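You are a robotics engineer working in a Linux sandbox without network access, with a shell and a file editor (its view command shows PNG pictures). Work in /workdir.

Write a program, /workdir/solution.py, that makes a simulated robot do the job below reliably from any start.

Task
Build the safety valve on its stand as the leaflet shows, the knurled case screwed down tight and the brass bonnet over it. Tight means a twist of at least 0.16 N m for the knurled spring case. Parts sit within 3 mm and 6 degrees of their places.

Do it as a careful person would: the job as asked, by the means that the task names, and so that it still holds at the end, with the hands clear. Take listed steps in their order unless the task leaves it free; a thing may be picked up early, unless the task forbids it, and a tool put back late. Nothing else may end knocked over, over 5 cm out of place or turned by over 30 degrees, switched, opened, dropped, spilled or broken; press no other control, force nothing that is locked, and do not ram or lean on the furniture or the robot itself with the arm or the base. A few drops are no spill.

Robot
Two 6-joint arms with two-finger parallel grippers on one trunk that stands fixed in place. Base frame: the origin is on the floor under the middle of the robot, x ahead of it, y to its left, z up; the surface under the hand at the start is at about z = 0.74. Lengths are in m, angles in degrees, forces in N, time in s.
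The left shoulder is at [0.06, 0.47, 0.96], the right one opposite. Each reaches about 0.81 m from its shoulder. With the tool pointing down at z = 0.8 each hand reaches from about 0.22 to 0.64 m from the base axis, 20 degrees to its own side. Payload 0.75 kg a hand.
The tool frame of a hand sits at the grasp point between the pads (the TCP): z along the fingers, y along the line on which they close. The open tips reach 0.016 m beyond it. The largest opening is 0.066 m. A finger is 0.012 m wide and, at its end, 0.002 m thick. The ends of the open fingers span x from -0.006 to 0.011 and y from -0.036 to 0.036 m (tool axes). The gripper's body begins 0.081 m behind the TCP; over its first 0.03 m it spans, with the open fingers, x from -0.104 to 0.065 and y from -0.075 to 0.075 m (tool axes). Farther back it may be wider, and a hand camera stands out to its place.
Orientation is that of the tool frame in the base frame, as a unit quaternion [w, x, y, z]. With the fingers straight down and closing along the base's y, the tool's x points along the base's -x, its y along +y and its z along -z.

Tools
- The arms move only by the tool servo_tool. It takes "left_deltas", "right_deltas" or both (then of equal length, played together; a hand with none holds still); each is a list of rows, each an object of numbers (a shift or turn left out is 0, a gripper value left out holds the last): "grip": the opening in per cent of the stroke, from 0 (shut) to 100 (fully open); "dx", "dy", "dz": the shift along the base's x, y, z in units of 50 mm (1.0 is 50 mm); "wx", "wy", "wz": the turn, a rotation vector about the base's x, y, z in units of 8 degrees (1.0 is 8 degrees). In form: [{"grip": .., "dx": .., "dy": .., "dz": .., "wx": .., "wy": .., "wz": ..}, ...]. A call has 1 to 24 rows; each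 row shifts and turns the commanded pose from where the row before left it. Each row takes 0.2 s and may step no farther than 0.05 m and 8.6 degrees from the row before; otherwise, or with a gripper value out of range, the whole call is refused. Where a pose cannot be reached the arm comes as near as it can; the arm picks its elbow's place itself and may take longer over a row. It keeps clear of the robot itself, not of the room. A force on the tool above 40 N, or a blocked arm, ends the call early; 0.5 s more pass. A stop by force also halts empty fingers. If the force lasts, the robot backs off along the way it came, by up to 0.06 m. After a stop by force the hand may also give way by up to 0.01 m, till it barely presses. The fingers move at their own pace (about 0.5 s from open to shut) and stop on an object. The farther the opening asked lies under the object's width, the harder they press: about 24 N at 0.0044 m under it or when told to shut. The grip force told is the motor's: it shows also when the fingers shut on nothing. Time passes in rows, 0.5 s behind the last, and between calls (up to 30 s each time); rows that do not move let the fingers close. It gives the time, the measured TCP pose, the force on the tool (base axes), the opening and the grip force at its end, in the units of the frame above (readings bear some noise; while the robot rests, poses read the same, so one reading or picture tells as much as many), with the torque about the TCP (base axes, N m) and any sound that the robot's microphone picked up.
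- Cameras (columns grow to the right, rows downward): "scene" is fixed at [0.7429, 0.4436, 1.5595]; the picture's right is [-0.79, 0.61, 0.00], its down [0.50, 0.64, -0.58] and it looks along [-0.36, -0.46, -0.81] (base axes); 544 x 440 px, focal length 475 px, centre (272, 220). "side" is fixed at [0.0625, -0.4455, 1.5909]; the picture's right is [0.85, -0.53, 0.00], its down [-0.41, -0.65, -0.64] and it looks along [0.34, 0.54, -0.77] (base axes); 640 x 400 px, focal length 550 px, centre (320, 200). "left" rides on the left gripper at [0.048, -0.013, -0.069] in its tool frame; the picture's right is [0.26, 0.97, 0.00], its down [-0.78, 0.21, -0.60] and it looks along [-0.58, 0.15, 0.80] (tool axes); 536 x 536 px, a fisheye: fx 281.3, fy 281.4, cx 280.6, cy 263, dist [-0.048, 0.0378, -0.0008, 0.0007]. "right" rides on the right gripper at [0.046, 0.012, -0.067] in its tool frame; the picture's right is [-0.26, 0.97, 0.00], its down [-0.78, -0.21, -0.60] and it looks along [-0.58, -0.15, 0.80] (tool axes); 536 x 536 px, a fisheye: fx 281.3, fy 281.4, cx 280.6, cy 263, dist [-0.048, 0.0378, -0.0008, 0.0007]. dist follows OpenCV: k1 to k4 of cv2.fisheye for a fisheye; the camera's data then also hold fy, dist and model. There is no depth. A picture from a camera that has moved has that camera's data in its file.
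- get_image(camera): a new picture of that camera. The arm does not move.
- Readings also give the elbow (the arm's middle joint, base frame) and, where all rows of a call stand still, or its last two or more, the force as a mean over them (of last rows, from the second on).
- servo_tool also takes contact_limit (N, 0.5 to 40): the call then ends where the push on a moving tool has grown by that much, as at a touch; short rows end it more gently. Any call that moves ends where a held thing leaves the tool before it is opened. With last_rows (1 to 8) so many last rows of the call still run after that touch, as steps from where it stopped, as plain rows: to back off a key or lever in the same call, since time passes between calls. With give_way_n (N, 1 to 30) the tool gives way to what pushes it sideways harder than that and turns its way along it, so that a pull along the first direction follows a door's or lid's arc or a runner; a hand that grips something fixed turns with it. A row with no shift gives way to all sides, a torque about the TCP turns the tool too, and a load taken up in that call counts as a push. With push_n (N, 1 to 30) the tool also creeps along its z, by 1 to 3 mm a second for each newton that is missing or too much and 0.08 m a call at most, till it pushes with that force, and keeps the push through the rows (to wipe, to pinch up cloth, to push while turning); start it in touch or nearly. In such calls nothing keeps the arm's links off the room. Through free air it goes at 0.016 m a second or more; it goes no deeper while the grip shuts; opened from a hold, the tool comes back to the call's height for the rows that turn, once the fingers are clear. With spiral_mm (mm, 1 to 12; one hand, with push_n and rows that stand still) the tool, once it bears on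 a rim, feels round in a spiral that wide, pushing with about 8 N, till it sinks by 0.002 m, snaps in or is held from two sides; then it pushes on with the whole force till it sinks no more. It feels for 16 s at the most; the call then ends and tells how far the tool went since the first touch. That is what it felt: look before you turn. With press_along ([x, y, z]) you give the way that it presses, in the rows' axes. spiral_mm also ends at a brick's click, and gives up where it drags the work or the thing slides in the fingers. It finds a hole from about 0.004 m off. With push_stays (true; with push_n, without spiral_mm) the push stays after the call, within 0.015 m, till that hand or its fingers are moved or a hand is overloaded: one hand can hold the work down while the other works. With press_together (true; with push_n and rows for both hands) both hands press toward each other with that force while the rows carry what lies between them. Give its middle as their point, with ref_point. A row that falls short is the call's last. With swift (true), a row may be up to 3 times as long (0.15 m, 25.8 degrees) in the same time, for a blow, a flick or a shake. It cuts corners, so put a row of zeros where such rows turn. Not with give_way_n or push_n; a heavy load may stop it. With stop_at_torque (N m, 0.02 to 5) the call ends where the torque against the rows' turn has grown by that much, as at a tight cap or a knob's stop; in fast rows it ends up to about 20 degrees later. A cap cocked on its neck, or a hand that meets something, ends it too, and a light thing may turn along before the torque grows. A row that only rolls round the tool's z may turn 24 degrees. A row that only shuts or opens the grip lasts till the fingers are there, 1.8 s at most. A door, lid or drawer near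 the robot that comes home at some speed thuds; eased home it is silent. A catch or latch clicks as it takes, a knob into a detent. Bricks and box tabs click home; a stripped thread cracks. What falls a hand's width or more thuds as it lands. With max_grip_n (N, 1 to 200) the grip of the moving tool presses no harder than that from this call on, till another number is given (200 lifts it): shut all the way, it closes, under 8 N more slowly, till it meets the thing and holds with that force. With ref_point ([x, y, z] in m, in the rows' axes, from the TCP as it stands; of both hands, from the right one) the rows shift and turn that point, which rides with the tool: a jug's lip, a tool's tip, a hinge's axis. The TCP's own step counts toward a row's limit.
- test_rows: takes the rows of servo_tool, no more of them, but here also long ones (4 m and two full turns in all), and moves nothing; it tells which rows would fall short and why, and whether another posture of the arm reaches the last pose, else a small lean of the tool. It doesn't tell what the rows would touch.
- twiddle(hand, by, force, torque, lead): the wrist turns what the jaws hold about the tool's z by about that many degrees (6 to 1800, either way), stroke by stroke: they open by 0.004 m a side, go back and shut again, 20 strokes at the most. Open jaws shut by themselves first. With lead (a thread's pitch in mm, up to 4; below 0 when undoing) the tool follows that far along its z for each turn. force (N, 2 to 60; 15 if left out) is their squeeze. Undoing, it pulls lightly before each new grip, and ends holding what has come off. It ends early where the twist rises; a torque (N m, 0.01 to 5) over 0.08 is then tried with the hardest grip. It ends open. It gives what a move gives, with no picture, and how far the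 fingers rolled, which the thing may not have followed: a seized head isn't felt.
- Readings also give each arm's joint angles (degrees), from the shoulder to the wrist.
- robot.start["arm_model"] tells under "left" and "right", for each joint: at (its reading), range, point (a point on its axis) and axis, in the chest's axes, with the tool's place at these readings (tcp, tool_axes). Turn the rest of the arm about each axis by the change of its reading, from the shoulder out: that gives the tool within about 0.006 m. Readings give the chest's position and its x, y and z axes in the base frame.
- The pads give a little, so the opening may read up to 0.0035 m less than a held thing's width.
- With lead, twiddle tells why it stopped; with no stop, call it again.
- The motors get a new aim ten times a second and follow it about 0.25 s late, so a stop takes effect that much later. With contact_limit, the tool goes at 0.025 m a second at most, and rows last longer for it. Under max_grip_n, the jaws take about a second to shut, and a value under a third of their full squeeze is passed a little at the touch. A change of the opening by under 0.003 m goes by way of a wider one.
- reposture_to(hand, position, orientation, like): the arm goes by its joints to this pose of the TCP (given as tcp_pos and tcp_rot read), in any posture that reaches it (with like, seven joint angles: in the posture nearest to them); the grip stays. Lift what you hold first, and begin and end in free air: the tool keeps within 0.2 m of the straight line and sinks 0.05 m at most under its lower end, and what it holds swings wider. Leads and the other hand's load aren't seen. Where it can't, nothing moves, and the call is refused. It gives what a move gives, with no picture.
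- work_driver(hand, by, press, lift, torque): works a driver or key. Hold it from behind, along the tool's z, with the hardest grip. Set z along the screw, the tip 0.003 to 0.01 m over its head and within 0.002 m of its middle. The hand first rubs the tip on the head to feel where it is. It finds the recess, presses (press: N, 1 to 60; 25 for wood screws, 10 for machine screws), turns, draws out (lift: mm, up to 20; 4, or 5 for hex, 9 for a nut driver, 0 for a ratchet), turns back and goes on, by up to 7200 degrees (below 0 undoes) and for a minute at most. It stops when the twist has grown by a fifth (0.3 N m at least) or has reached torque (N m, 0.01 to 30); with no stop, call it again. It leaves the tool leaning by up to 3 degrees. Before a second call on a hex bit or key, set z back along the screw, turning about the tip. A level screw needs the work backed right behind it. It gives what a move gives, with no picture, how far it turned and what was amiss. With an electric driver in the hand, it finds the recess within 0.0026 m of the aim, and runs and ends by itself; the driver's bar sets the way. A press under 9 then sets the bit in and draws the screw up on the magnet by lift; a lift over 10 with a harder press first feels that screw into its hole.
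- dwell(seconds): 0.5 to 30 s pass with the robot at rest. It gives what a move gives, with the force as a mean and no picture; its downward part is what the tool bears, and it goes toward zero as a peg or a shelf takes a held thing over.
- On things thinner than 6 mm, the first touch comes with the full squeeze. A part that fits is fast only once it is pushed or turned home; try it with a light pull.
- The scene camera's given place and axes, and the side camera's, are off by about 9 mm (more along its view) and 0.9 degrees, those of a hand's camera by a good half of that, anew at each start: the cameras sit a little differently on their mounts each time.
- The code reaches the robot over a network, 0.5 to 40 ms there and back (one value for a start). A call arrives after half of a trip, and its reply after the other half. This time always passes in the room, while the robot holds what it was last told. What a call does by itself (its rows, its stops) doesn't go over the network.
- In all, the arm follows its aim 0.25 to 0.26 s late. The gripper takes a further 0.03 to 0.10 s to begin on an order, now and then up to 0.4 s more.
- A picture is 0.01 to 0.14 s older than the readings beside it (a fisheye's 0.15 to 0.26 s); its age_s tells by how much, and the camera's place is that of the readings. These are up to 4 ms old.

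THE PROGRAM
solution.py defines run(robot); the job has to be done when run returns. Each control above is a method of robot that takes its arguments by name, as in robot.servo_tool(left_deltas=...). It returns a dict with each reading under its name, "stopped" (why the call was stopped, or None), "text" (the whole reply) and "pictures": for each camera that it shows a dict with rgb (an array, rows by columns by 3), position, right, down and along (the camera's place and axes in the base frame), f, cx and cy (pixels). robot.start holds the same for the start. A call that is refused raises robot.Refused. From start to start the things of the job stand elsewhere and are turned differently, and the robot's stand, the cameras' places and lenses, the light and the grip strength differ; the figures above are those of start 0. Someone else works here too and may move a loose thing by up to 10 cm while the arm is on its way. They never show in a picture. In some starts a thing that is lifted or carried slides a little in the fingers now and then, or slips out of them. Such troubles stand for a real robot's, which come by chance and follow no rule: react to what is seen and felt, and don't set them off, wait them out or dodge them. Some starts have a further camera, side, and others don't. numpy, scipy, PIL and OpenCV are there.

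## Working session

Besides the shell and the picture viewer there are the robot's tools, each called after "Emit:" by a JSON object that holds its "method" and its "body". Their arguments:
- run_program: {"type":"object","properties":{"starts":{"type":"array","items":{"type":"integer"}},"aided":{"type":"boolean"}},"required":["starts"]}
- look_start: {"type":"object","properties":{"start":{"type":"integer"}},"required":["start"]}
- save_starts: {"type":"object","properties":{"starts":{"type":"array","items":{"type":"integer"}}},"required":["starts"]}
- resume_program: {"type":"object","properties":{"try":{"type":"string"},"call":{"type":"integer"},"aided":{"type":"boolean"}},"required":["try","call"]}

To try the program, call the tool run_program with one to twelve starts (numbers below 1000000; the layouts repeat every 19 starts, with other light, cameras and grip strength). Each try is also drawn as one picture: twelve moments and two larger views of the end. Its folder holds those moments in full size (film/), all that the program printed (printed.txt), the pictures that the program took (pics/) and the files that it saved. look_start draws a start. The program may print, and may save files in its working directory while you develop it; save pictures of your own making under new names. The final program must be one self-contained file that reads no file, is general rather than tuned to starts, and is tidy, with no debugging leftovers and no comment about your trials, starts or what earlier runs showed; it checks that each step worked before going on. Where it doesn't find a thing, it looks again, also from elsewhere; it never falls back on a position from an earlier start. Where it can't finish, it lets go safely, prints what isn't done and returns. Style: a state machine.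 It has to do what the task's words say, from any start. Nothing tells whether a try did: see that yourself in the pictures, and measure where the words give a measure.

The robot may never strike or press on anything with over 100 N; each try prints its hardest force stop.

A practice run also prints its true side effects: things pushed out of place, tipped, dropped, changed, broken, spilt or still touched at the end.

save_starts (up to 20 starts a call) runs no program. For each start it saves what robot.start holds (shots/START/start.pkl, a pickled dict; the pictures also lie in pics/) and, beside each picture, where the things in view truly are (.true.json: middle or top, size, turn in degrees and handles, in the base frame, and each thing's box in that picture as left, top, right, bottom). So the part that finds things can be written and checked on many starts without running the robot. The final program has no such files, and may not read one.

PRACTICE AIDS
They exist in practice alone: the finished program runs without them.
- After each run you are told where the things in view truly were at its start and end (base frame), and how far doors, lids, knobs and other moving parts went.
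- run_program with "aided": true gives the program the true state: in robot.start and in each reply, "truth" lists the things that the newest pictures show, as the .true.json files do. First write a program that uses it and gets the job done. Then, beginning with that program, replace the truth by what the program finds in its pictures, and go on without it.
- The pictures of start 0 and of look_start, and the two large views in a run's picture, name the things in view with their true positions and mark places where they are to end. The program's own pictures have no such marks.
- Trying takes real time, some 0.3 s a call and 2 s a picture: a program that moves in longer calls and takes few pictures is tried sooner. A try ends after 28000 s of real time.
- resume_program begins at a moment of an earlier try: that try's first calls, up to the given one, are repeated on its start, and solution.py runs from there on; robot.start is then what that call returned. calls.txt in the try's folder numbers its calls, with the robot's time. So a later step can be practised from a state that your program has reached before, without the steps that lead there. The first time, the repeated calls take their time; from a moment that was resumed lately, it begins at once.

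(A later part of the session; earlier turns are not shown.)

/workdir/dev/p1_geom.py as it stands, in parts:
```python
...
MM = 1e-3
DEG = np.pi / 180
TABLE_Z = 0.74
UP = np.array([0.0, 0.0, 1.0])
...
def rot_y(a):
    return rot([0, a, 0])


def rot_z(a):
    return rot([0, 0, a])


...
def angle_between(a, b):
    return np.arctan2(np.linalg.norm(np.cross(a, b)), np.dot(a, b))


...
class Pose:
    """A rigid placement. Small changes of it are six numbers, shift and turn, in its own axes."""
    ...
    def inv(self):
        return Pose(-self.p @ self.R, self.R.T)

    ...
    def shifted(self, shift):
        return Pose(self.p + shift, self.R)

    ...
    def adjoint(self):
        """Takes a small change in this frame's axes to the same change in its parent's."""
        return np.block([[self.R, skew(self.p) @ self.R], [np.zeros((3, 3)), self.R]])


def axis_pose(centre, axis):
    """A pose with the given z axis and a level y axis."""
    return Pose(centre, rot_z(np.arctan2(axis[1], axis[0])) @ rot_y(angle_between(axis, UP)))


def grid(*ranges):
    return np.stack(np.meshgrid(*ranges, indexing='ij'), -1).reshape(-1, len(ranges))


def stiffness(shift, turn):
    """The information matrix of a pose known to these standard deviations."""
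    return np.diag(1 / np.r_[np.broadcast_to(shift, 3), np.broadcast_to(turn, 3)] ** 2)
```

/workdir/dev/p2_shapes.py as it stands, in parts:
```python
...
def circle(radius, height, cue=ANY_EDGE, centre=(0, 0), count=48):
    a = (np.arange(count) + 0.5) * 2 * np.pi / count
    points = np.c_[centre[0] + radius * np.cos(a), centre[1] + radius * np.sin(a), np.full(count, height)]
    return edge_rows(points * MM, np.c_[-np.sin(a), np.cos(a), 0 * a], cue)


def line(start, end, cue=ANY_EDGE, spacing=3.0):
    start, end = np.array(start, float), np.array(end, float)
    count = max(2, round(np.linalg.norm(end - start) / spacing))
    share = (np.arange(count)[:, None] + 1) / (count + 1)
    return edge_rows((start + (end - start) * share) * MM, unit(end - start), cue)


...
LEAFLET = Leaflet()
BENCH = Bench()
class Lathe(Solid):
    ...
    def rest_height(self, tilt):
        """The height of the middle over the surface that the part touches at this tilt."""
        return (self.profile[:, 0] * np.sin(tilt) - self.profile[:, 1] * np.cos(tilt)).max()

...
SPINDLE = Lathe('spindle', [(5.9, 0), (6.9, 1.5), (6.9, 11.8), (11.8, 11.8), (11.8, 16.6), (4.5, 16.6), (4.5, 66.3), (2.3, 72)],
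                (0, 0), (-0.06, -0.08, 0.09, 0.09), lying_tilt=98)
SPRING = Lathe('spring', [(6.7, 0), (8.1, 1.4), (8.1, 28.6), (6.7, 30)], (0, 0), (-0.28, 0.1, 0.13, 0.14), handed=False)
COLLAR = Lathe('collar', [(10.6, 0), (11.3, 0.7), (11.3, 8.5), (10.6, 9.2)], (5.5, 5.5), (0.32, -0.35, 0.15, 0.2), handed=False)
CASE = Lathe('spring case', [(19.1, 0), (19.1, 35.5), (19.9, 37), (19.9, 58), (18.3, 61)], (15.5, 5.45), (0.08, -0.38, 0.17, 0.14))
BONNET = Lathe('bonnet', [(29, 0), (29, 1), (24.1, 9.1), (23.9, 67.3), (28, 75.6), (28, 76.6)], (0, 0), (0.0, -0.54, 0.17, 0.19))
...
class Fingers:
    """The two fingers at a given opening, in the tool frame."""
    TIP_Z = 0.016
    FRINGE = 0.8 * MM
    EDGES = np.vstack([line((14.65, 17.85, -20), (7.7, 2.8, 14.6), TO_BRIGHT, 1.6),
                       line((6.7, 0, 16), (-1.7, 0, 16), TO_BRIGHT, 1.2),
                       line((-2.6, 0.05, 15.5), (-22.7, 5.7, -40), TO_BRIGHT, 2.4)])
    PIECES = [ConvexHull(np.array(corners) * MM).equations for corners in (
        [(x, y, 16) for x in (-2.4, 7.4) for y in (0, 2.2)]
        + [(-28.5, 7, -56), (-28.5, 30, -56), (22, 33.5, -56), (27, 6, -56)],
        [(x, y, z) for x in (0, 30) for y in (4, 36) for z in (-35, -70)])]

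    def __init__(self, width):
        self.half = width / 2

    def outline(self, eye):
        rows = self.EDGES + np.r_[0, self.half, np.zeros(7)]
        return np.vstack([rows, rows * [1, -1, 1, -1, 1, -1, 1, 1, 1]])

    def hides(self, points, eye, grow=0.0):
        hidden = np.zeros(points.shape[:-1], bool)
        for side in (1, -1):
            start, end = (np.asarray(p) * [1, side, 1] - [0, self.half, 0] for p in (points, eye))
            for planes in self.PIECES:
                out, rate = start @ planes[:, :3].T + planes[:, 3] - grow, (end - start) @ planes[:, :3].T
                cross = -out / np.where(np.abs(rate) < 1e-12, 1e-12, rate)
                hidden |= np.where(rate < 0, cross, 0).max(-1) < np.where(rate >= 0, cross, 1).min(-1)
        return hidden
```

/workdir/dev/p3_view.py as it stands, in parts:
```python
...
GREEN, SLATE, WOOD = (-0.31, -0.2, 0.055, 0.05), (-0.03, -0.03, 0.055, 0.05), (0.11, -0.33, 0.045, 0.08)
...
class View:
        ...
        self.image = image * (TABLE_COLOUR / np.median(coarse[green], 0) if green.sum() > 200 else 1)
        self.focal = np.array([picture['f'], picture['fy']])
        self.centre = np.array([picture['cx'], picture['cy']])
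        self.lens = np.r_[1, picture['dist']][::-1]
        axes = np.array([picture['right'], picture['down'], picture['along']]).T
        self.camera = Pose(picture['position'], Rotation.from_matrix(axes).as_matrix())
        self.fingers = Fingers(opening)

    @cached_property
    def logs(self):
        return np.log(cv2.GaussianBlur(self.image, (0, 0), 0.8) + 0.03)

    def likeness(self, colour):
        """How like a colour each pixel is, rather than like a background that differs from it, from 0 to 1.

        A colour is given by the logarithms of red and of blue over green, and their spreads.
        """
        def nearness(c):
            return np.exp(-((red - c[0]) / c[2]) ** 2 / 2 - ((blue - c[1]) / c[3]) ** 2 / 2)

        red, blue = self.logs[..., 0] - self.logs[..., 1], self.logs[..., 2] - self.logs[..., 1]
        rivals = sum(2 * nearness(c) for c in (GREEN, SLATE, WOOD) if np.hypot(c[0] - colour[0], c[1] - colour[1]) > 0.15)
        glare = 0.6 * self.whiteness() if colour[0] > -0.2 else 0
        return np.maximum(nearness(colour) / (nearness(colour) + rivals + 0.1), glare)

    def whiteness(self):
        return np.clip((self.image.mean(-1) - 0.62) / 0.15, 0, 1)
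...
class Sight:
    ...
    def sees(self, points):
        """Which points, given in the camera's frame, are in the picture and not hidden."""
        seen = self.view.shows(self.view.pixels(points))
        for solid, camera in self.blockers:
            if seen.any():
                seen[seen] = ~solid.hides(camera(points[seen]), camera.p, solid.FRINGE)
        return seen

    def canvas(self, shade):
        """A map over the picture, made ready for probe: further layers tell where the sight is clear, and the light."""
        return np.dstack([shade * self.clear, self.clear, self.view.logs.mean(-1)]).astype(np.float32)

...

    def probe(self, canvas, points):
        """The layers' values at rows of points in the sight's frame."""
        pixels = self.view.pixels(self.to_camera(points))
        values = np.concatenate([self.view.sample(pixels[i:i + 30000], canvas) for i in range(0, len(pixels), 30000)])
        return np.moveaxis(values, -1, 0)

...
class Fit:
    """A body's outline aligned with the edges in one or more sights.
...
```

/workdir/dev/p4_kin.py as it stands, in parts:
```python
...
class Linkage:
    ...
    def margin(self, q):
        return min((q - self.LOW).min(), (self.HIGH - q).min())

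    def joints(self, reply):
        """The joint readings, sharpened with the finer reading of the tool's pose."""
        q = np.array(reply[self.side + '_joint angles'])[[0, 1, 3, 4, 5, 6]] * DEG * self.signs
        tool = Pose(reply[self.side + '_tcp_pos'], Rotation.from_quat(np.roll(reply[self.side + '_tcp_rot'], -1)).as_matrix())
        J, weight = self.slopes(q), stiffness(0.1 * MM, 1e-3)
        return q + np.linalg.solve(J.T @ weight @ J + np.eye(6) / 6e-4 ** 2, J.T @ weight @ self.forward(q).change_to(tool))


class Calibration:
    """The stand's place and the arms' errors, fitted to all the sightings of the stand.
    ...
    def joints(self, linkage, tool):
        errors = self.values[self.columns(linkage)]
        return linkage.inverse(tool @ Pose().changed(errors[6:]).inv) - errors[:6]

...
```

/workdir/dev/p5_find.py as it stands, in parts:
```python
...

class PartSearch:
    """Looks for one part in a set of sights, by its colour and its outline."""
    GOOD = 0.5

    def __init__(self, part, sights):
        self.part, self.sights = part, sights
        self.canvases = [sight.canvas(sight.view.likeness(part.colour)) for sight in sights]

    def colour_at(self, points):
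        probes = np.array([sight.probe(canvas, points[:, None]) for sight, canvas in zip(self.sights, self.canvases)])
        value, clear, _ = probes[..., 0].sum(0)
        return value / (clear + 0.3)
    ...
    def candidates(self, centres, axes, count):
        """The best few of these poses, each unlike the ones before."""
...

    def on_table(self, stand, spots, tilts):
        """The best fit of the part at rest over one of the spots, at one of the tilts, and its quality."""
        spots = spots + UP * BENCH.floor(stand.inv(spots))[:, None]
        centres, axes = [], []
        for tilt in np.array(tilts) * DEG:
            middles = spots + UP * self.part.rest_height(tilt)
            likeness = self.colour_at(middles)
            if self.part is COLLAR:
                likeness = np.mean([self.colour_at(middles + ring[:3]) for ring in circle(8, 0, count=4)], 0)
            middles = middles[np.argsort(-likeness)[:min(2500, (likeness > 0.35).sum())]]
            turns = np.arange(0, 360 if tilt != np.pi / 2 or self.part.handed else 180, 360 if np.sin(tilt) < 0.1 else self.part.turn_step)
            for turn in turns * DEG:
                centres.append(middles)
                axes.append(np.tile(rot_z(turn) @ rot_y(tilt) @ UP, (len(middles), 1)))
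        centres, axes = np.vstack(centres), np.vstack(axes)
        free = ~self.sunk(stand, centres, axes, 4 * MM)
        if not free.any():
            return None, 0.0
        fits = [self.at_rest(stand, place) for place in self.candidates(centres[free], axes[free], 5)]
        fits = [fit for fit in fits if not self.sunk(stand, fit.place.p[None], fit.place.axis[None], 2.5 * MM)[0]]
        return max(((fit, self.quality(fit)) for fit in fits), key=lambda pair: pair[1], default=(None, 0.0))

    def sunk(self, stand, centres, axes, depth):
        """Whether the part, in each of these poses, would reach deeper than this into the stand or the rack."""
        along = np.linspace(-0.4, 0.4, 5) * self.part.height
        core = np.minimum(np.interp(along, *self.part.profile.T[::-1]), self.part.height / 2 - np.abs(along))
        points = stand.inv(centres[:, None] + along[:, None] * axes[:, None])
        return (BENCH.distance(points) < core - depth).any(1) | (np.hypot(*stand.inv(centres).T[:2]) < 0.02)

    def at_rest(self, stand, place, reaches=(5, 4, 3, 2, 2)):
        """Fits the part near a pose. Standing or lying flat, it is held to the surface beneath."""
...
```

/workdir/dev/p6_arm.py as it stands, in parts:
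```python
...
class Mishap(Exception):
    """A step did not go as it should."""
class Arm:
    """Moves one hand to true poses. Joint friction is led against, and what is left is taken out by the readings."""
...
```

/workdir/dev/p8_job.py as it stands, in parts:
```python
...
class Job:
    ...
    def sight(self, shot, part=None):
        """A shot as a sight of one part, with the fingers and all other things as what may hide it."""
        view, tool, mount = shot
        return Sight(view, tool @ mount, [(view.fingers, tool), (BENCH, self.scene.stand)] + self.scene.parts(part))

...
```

```bash
cd /workdir
cp -r dev tmp/dev_v1
python3 - <<'E'
s=open('dev/p3_view.py').read()
old=s[s.index("    @cached_property\n    def clear(self):"):s.index("    def probe(self")]
new='''    @cached_property
    def clear(self):
        """Where the sight is clear down to just above the plate and the rack."""
        height, width = self.view.image.shape[:2]
        pixels = np.stack(np.meshgrid(np.arange(1.5, width, 4), np.arange(1.5, height, 4)), -1)
        rays = self.view.rays(pixels.reshape(-1, 2))
        depth = max(self.camera.p[2] - TABLE_Z - 0.016, 0.05) / np.maximum(-rays @ self.camera.R[2], 0.05)
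        clear = self.sees(rays * np.maximum(depth, 0.11)[:, None]).reshape(pixels.shape[:2])
        return cv2.resize(clear.astype(np.float32), (width, height))

'''
open('dev/p3_view.py','w').write(s.replace(old,new))

s=open('dev/p5_find.py').read()
s=s.replace('''        fits = [fit for fit in fits if not self.sunk(stand, fit.place.p[None], fit.place.axis[None], 2.5 * MM)[0]]
        return max(((fit, self.quality(fit)) for fit in fits), key=lambda pair: pair[1], default=(None, 0.0))
''','''        if self.part is BONNET:
            fits += [self.at_rest(stand, axis_pose(fit.place.p, -fit.place.axis)) for fit in fits if abs(fit.place.axis[2]) < 0.7]
        return self.best(fit for fit in fits if not self.sunk(stand, fit.place.p[None], fit.place.axis[None], 2.5 * MM)[0])
''')
s=s.replace('''    def on_table(self, stand, spots, tilts):
        """The best fit of the part at rest over one of the spots, at one of the tilts, and its quality."""
''','''    def best(self, fits):
        """The pose and the quality of the best of these fits."""
        return max(((fit.place, self.quality(fit)) for fit in fits), key=lambda pair: pair[1], default=(None, 0.0))

    def on_table(self, stand, spots, tilts):
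        """The part's likeliest pose at rest over one of the spots, at one of the tilts, and its quality."""
''')
s+='''
    def in_hand(self, tool, hold):
        """The part's likeliest pose in the tool frame, and its quality. It may have slid, or swung between the pads."""
        along, across, swing = grid(np.arange(-0.5, 0.55, 2 * MM / self.part.height) * self.part.height,
                                    np.arange(-6, 10, 3) * MM, np.arange(-60, 61, 6) * DEG).T
        swing = swing + np.arctan2(hold.axis[0], hold.axis[2])
        axes = np.c_[np.sin(swing), 0 * swing, np.cos(swing)]
        centres = Fingers.PAD + along[:, None] * axes + across[:, None] * np.cross(axes, [0, 1, 0])
        fits = []
        for place in [tool @ hold, *self.candidates(tool(centres), axes @ tool.R.T, 3)]:
            to_tool = Pose(R=tool.R.T @ place.R).adjoint()
            free = stiffness(np.array([2, 0.4, 2]) * MM, np.array([0.7, 4, 0.7]) * DEG)
            fits.append(Fit(self.part, self.sights, place, to_tool.T @ free @ to_tool))
        place, quality = self.best(fits)
        return tool.inv @ place, quality

    def on_valve(self, seat, highest):
        """The part's likeliest pose on the valve's axis, from its seat up, and the share of its outline that is there."""
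        prior = stiffness(np.array([0.7, 0.7, 3]) * MM, 2.5 * DEG)
        fits = [Fit(self.part, self.sights, seat.shifted(rise * UP), prior, (5, 4, 3, 2, 2)) for rise in np.arange(0, highest, 5 * MM)]
        fit = max(fits, key=lambda fit: fit.support * min(1, fit.count / 30) - (fit.place.p - seat.p)[2])
        return fit.place, fit.support * min(1, fit.count / 30)
'''
s=s.replace('''class PartSearch:''','''def search_bare_table(sights):
    """Places before the robot where the table was seen to be bare all round."""
    spots = grid(np.arange(0.24, 0.5, 0.015), np.arange(-0.33, 0.33, 0.015), [TABLE_Z])
    points = spots[:, None] + np.vstack([circle(radius, 0, count=8)[:, :3] for radius in (18, 42)])
    green = np.max([sight.probe(sight.canvas(sight.view.likeness(GREEN)), points)[0] for sight in sights], 0)
    return spots[(green > 0.5).all(1)]


class PartSearch:''')
s=s.replace("    GOOD = 0.5\n","")
open('dev/p5_find.py','w').write(s)

s=open('dev/p2_shapes.py').read()
s=s.replace("    TIP_Z = 0.016\n","    TIP, PAD = UP * 0.016, UP * 0.01\n")
open('dev/p2_shapes.py','w').write(s)
E
cat > dev/p7_plan.py <<'E'


# ---------------------------------------------------------------- what is known about the table

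class Scene:
    """The stand, the leaflet and the parts, as they were last seen."""
    # The height of each part's foot, in mm: where it begins to go on, and where it comes to rest when put on.
    ENTRIES = {SPINDLE: 36, SPRING: 96, COLLAR: 96, CASE: 96, BONNET: 96}
    SEATS = {SPINDLE: 24, SPRING: 41, COLLAR: 71, CASE: 30, BONNET: 23.6}
    PITCH, THREAD = 1.5 * MM, 6 * MM

    def __init__(self):
        self.calibration, self.leaflet, self.places, self.bare = Calibration(), None, {}, np.zeros((0, 3))

    @property
    def stand(self):
        return self.calibration.stand

    def seat(self, part):
        return self.stand @ Pose(UP * (self.SEATS[part] * MM + part.height / 2))

    def travel(self, part):
        """How far the part slides on."""
        return (self.ENTRIES[part] - self.SEATS[part]) * MM

    def floor(self, point):
        return TABLE_Z + BENCH.floor(self.stand.inv(point))

    def parts(self, without=None):
        return [(part, place) for part, place in self.places.items() if part is not without]

    def distance(self, points, without=None):
        """How far each point is from everything on the table."""
        solids = [(BENCH, self.stand)] + self.parts(without) + [(LEAFLET, self.leaflet)] * (self.leaflet is not None)
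        return np.min([solid.distance(place.inv(points)) for solid, place in solids], 0)

    def free_spots(self, part, near):
        """A few places with room for the part, apart from each other, the nearest to a point first."""
        spots = self.bare[self.distance(self.bare + 0.008 * UP) > part.height / 2 + 0.03]
        chosen = []
        for spot in spots[np.argsort(np.linalg.norm((spots - near)[:, :2], axis=1))]:
            if all(np.linalg.norm(spot - other) > 0.06 for other in chosen):
                chosen.append(spot)
        return chosen[:4]


# ---------------------------------------------------------------- planning grasps

@cache
def hand_points(opening):
    """Points on the hand at this opening (tool frame), and the room that each should be given."""
    rows = []
    for back in (0, 4, 9, 15, 22, 30, 40, 50, 60, 72, 86):
        taper = min(back, 70)
        rows += [(x, side * (opening / MM / 2 + y), 16 - back, min(1 + back / 12, 5)) for side in (-1, 1)
                 for x in np.linspace(-2.4 - 0.365 * taper, 7.4 + 0.27 * taper, 3 + back // 25)
                 for y in (0.1 * taper, 2.2 + 0.435 * taper)]
    across = np.linspace(-1, 1, 5)
    rows += [(x, y, z, 6) for x in (-22, 0, 22) for y in np.linspace(-76, 76, 11) for z in (-73, -96)]
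    rows += [(x, 28 * y, z, 5) for x, z in ((38, -76), (53, -69), (65, -78), (56, -91)) for y in across]
    rows += [(x, 31 * y, z, 6) for x, z in ((-40, -115), (-62, -116), (-83, -106), (-104, -95), (-118, -116), (-95, -127)) for y in across]
    rows += [(0, 0, z, 45) for z in (-130, -165, -200)]
    rows = np.array(rows) * MM
    return rows[:, :3], rows[:, 3]


def cheapest(options):
    """Of tuples that begin with a cost, the one that costs least."""
    return min(options, key=lambda option: option[0])


def by_cost(options):
    return sorted((option for option in options if np.isfinite(option[0])), key=lambda option: option[0])


class Grasp:
    """A way to take a part: the arm, the tool's pose, the part's pose in the tool frame and the opening to come with."""
    STATIONS = {SPINDLE: 43, SPRING: 20, COLLAR: 4.6, CASE: 46, BONNET: 34}

    def __init__(self, arm, part, tool, hold):
        self.arm, self.part, self.tool, self.hold, self.opening = arm, part, tool, hold, Arm.STROKE

    @classmethod
    def width(cls, part):
        return 2 * np.interp(cls.STATIONS[part] * MM - part.height / 2, *part.profile.T[::-1])

    @classmethod
    def opened(cls, part, gap):
        return min(cls.width(part) + 2 * gap, Arm.STROKE)

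    @classmethod
    def nominal_hold(cls, part, slant):
        """The part between the pads, its axis slanted against the fingers about the line on which they close."""
        pad = Fingers.PAD + [0 if part is CASE else 2.5 * MM, 0, 0]
        return Pose(pad, rot_y(np.pi - slant)) @ Pose(UP * (part.height / 2 - cls.STATIONS[part] * MM))

    def spun(self, angle):
        """The tool's pose after a clockwise turn about the upright through the part."""
        centre = self.tool(self.hold.p)
        return Pose(centre, rot_z(-angle)) @ Pose(-centre) @ self.tool


class Planner:
    """Chooses poses for the hands that are within reach and clear of everything on the table."""
    OVER_ALL = TABLE_Z + 0.112
    BETWEEN_ARMS = np.array([0.31, 0, TABLE_Z])
    SPINS = np.arange(-180, 180, 15) * DEG
    SLANTS = np.r_[0, 180, np.outer([1, -1], [10, 20, 30, 37, 45, 52, 60, 75, 90, 105, 120, 135, 150]).ravel()] * DEG
    HALF_STROKE = 60 * DEG

    def __init__(self, scene, arms):
        self.scene, self.arms = scene, arms

    @staticmethod
    def lift(tool, load=()):
        """How far the tool must rise for the hand and its load to pass over everything."""
        lowest = min([tool(hand_points(0.03)[0])[:, 2].min()]
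                     + [(tool @ hold).p[2] - part.rest_height(angle_between((tool @ hold).axis, UP)) for part, hold in load])
        return max(Planner.OVER_ALL - lowest, 0)

    @staticmethod
    def strain(arm, tool, lift=0.0):
        """How awkward a pose, and the one that much above it, is for the arm. Infinite where it can't be reached."""
        cost = (angle_between(tool.axis, -UP) / (28 * DEG)) ** 2 + (tool.R[2, 1] / 0.25) ** 2
        for q in (arm.joints(tool), arm.joints(tool.shifted(lift * UP))):
            if arm.linkage.margin(q) < 0:
                return np.inf
            cost += (max(0, 62 * DEG - q[2]) / (28 * DEG)) ** 2 + (max(0, 30 * DEG - q[4]) / (20 * DEG)) ** 2 \
                + 0.04 * q[5] ** 2 + 0.15 * q[3] ** 2
        return cost

    def crowding(self, tool, opening, lift, without=None):
        """How tight it is for the hand on its way down to a pose. Infinite where it would touch something."""
        points, room = hand_points(opening)
        points = tool(points)
        if (points[:, 2] - room).min() < TABLE_Z - 0.5 * MM:
            return np.inf
        heights = np.r_[np.arange(0, min(lift, 0.05), 0.005), np.arange(min(lift, 0.05), lift + 0.015, 0.015)]
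        gap = (self.scene.distance(points + heights[:, None, None] * UP, without) - room).min()
        return np.inf if gap < 0 else 0.8 * max(0, 1 - gap / 0.006)

    def grasps(self, part, place, slants=SLANTS):
        """All the ways to take the part where it is, with their costs, not yet checked for room."""
        tips = hand_points(Grasp.opened(part, 6 * MM))[0][:24]
        found = []
        for axis in [place.axis] if part.handed else [place.axis, -place.axis]:
            pose = axis_pose(place.p, axis)
            for slant, spin in grid(slants, self.SPINS):
                tool = pose @ Pose(R=rot_z(spin)) @ Grasp.nominal_hold(part, slant).inv
                if tool.axis[2] > -np.cos(57 * DEG) or abs(tool.R[2, 1]) > 0.4:
                    continue
                rise = max(0, self.scene.floor(place.p) + 1.3 * MM - tool(tips)[:, 2].min())
                if rise < 5 * MM:
                    tool = tool.shifted(rise * UP)
                    hold = tool.inv @ pose
                    lift = self.lift(tool, [(part, hold)])
                    found += [(self.strain(arm, tool, lift), Grasp(arm, part, tool, hold)) for arm in self.arms]
        return by_cost(found)

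    def make_room(self, grasp, without):
        """Chooses the opening to come with. Returns the cost of the tightness."""
        lift = self.lift(grasp.tool, [(grasp.part, grasp.hold)])
        for penalty, gap in enumerate(np.array([9, 6, 4, 2.5]) * MM):
            grasp.opening = Grasp.opened(grasp.part, gap)
            cost = self.crowding(grasp.tool, grasp.opening, lift, without)
            if np.isfinite(cost):
                return cost + 0.1 * penalty ** 2
        return np.inf

    def setting(self, arm, part, hold, goal):
        """The cost of bringing the held part to the goal, and the best pose of the tool for it."""
        options = []
        for spin in self.SPINS:
            tool = goal @ Pose(R=rot_z(spin)) @ axis_pose(hold.p, hold.axis).inv
            if tool.axis[2] < -np.cos(58 * DEG) and abs(tool.R[2, 1]) < 0.3:
                lift = self.lift(tool, [(part, hold)])
                options.append((self.strain(arm, tool, lift), lift, tool))
        best = np.inf, None
        for cost, lift, tool in by_cost(options):
            if cost >= best[0]:
                break
            best = cheapest([best, (cost + self.crowding(tool, Grasp.opened(part, 7 * MM), lift, part), tool)])
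        return best

    def transfer(self, part, place, goal, without=None):
        """The cost of bringing a part from a place to the goal, and the best grasp for it."""
        best, settings = (np.inf, None), {}
        for cost, grasp in self.grasps(part, place):
            if cost >= best[0]:
                break
            key = grasp.arm.side, tuple(np.round(grasp.hold.axis, 2) + 0)
            if key not in settings:
                settings[key] = self.setting(grasp.arm, part, grasp.hold, goal)[0]
            if cost + settings[key] < best[0]:
                best = cheapest([best, (cost + settings[key] + self.make_room(grasp, without), grasp)])
        return best

    @staticmethod
    def rests(part, spots):
        """The poses in which the part can be put down at these spots."""
        attitudes = [(0, 0)] + [(part.lying_tilt * DEG, turn * DEG) for turn in range(0, 360, 30) if part is not COLLAR]
        return [Pose(spot + UP * part.rest_height(tilt), rot_z(turn) @ rot_y(tilt)) for spot in spots for tilt, turn in attitudes]

    def relay(self, part):
        """The cost of bringing a part to the valve by way of a free spot, the grasp for the first leg, and where it ends."""
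        rests = self.rests(part, self.scene.free_spots(part, self.BETWEEN_ARMS))
        best = np.inf, None, None
        for onward, rest in by_cost((self.transfer(part, rest, self.scene.seat(part), part)[0], rest) for rest in rests):
            if onward >= best[0]:
                break
            cost, grasp = self.transfer(part, self.scene.places[part], rest)
            best = cheapest([best, (cost + onward, grasp, rest)])
        return best

    def screwing(self, place):
        """The best grasp for turning the case on the valve: the tool's pose is that of the middle of a stroke."""
        best = np.inf, None
        for cost, grasp in self.grasps(CASE, place, np.array([0, -12, 12, -20, 20, -30, 30]) * DEG):
            tools = [grasp.spun(share * self.HALF_STROKE) for share in (-1, -0.5, 0.5, 1)]
            lift = self.lift(grasp.tool)
            cost += max(self.strain(grasp.arm, tool, lift) for tool in tools) + 8 * abs(grasp.hold.axis[0])
            if cost < best[0] and abs(grasp.arm.joints(grasp.tool)[5]) < np.pi / 2:
                best = cheapest([best, (cost + max(self.crowding(tool, Grasp.opened(CASE, 8 * MM), lift) for tool in tools), grasp)])
        return best[1]

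    def viewpoint(self, arm, target, distance, turn=0, lean=0):
        """A pose from which the hand's camera sees the target under the fingers, or None."""
        azimuth = np.arctan2(*(target - arm.linkage.shoulder)[1::-1])
        points, room = hand_points(Arm.STROKE)
        for slope in (lean + np.arange(0, 41, 8)) * DEG:
            R = rot_z(azimuth) @ rot_y(np.pi - slope) @ rot_z(turn * DEG)
            tool = Pose(target - distance * R[:, 2], R)
            tool = tool.shifted(self.lift(tool) * UP)
            if self.strain(arm, tool) < 1 + (slope / (24 * DEG)) ** 2 and (self.scene.distance(tool(points)) - room).min() > 0.005:
                return tool
        return None

    def path(self, arm, target, load=()):
        """Joint aims to a pose above everything: straight up, and then across."""
        here = arm.calibration.tool(arm.linkage, arm.aim)
        points, room = hand_points(Arm.STROKE)
        for extra in (0, 0.02, 0.05):
            start, end = (arm.joints(tool.shifted((self.lift(tool, load) + extra) * UP)) for tool in (here, target))
            for pull in (None, 0, 0.04, 0.08, 0.14):
                middle = arm.calibration.tool(arm.linkage, (start + end) / 2)
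                middle = arm.joints(middle.shifted([-(pull or 0), 0, 2 * self.lift(middle, load)]))
                sweep = arm.sweep(start, end) if pull is None else arm.sweep(start, middle) + arm.sweep(middle, end)
                tools = [arm.calibration.tool(arm.linkage, q) for q in sweep]
                if all(self.lift(tool, load) < 0.005 and (self.scene.distance(tool(points)) - room).min() > 0 for tool in tools):
                    rise = self.lift(here, load) + extra
                    up = arm.line(here.shifted(rise * UP), 0.018) if rise > 0.003 else []
                    return up + sweep + (arm.sweep(end, arm.joints(target)) if extra else [])
        raise Mishap('there is no free way for the hand')
E
```

```text
(no output)
```

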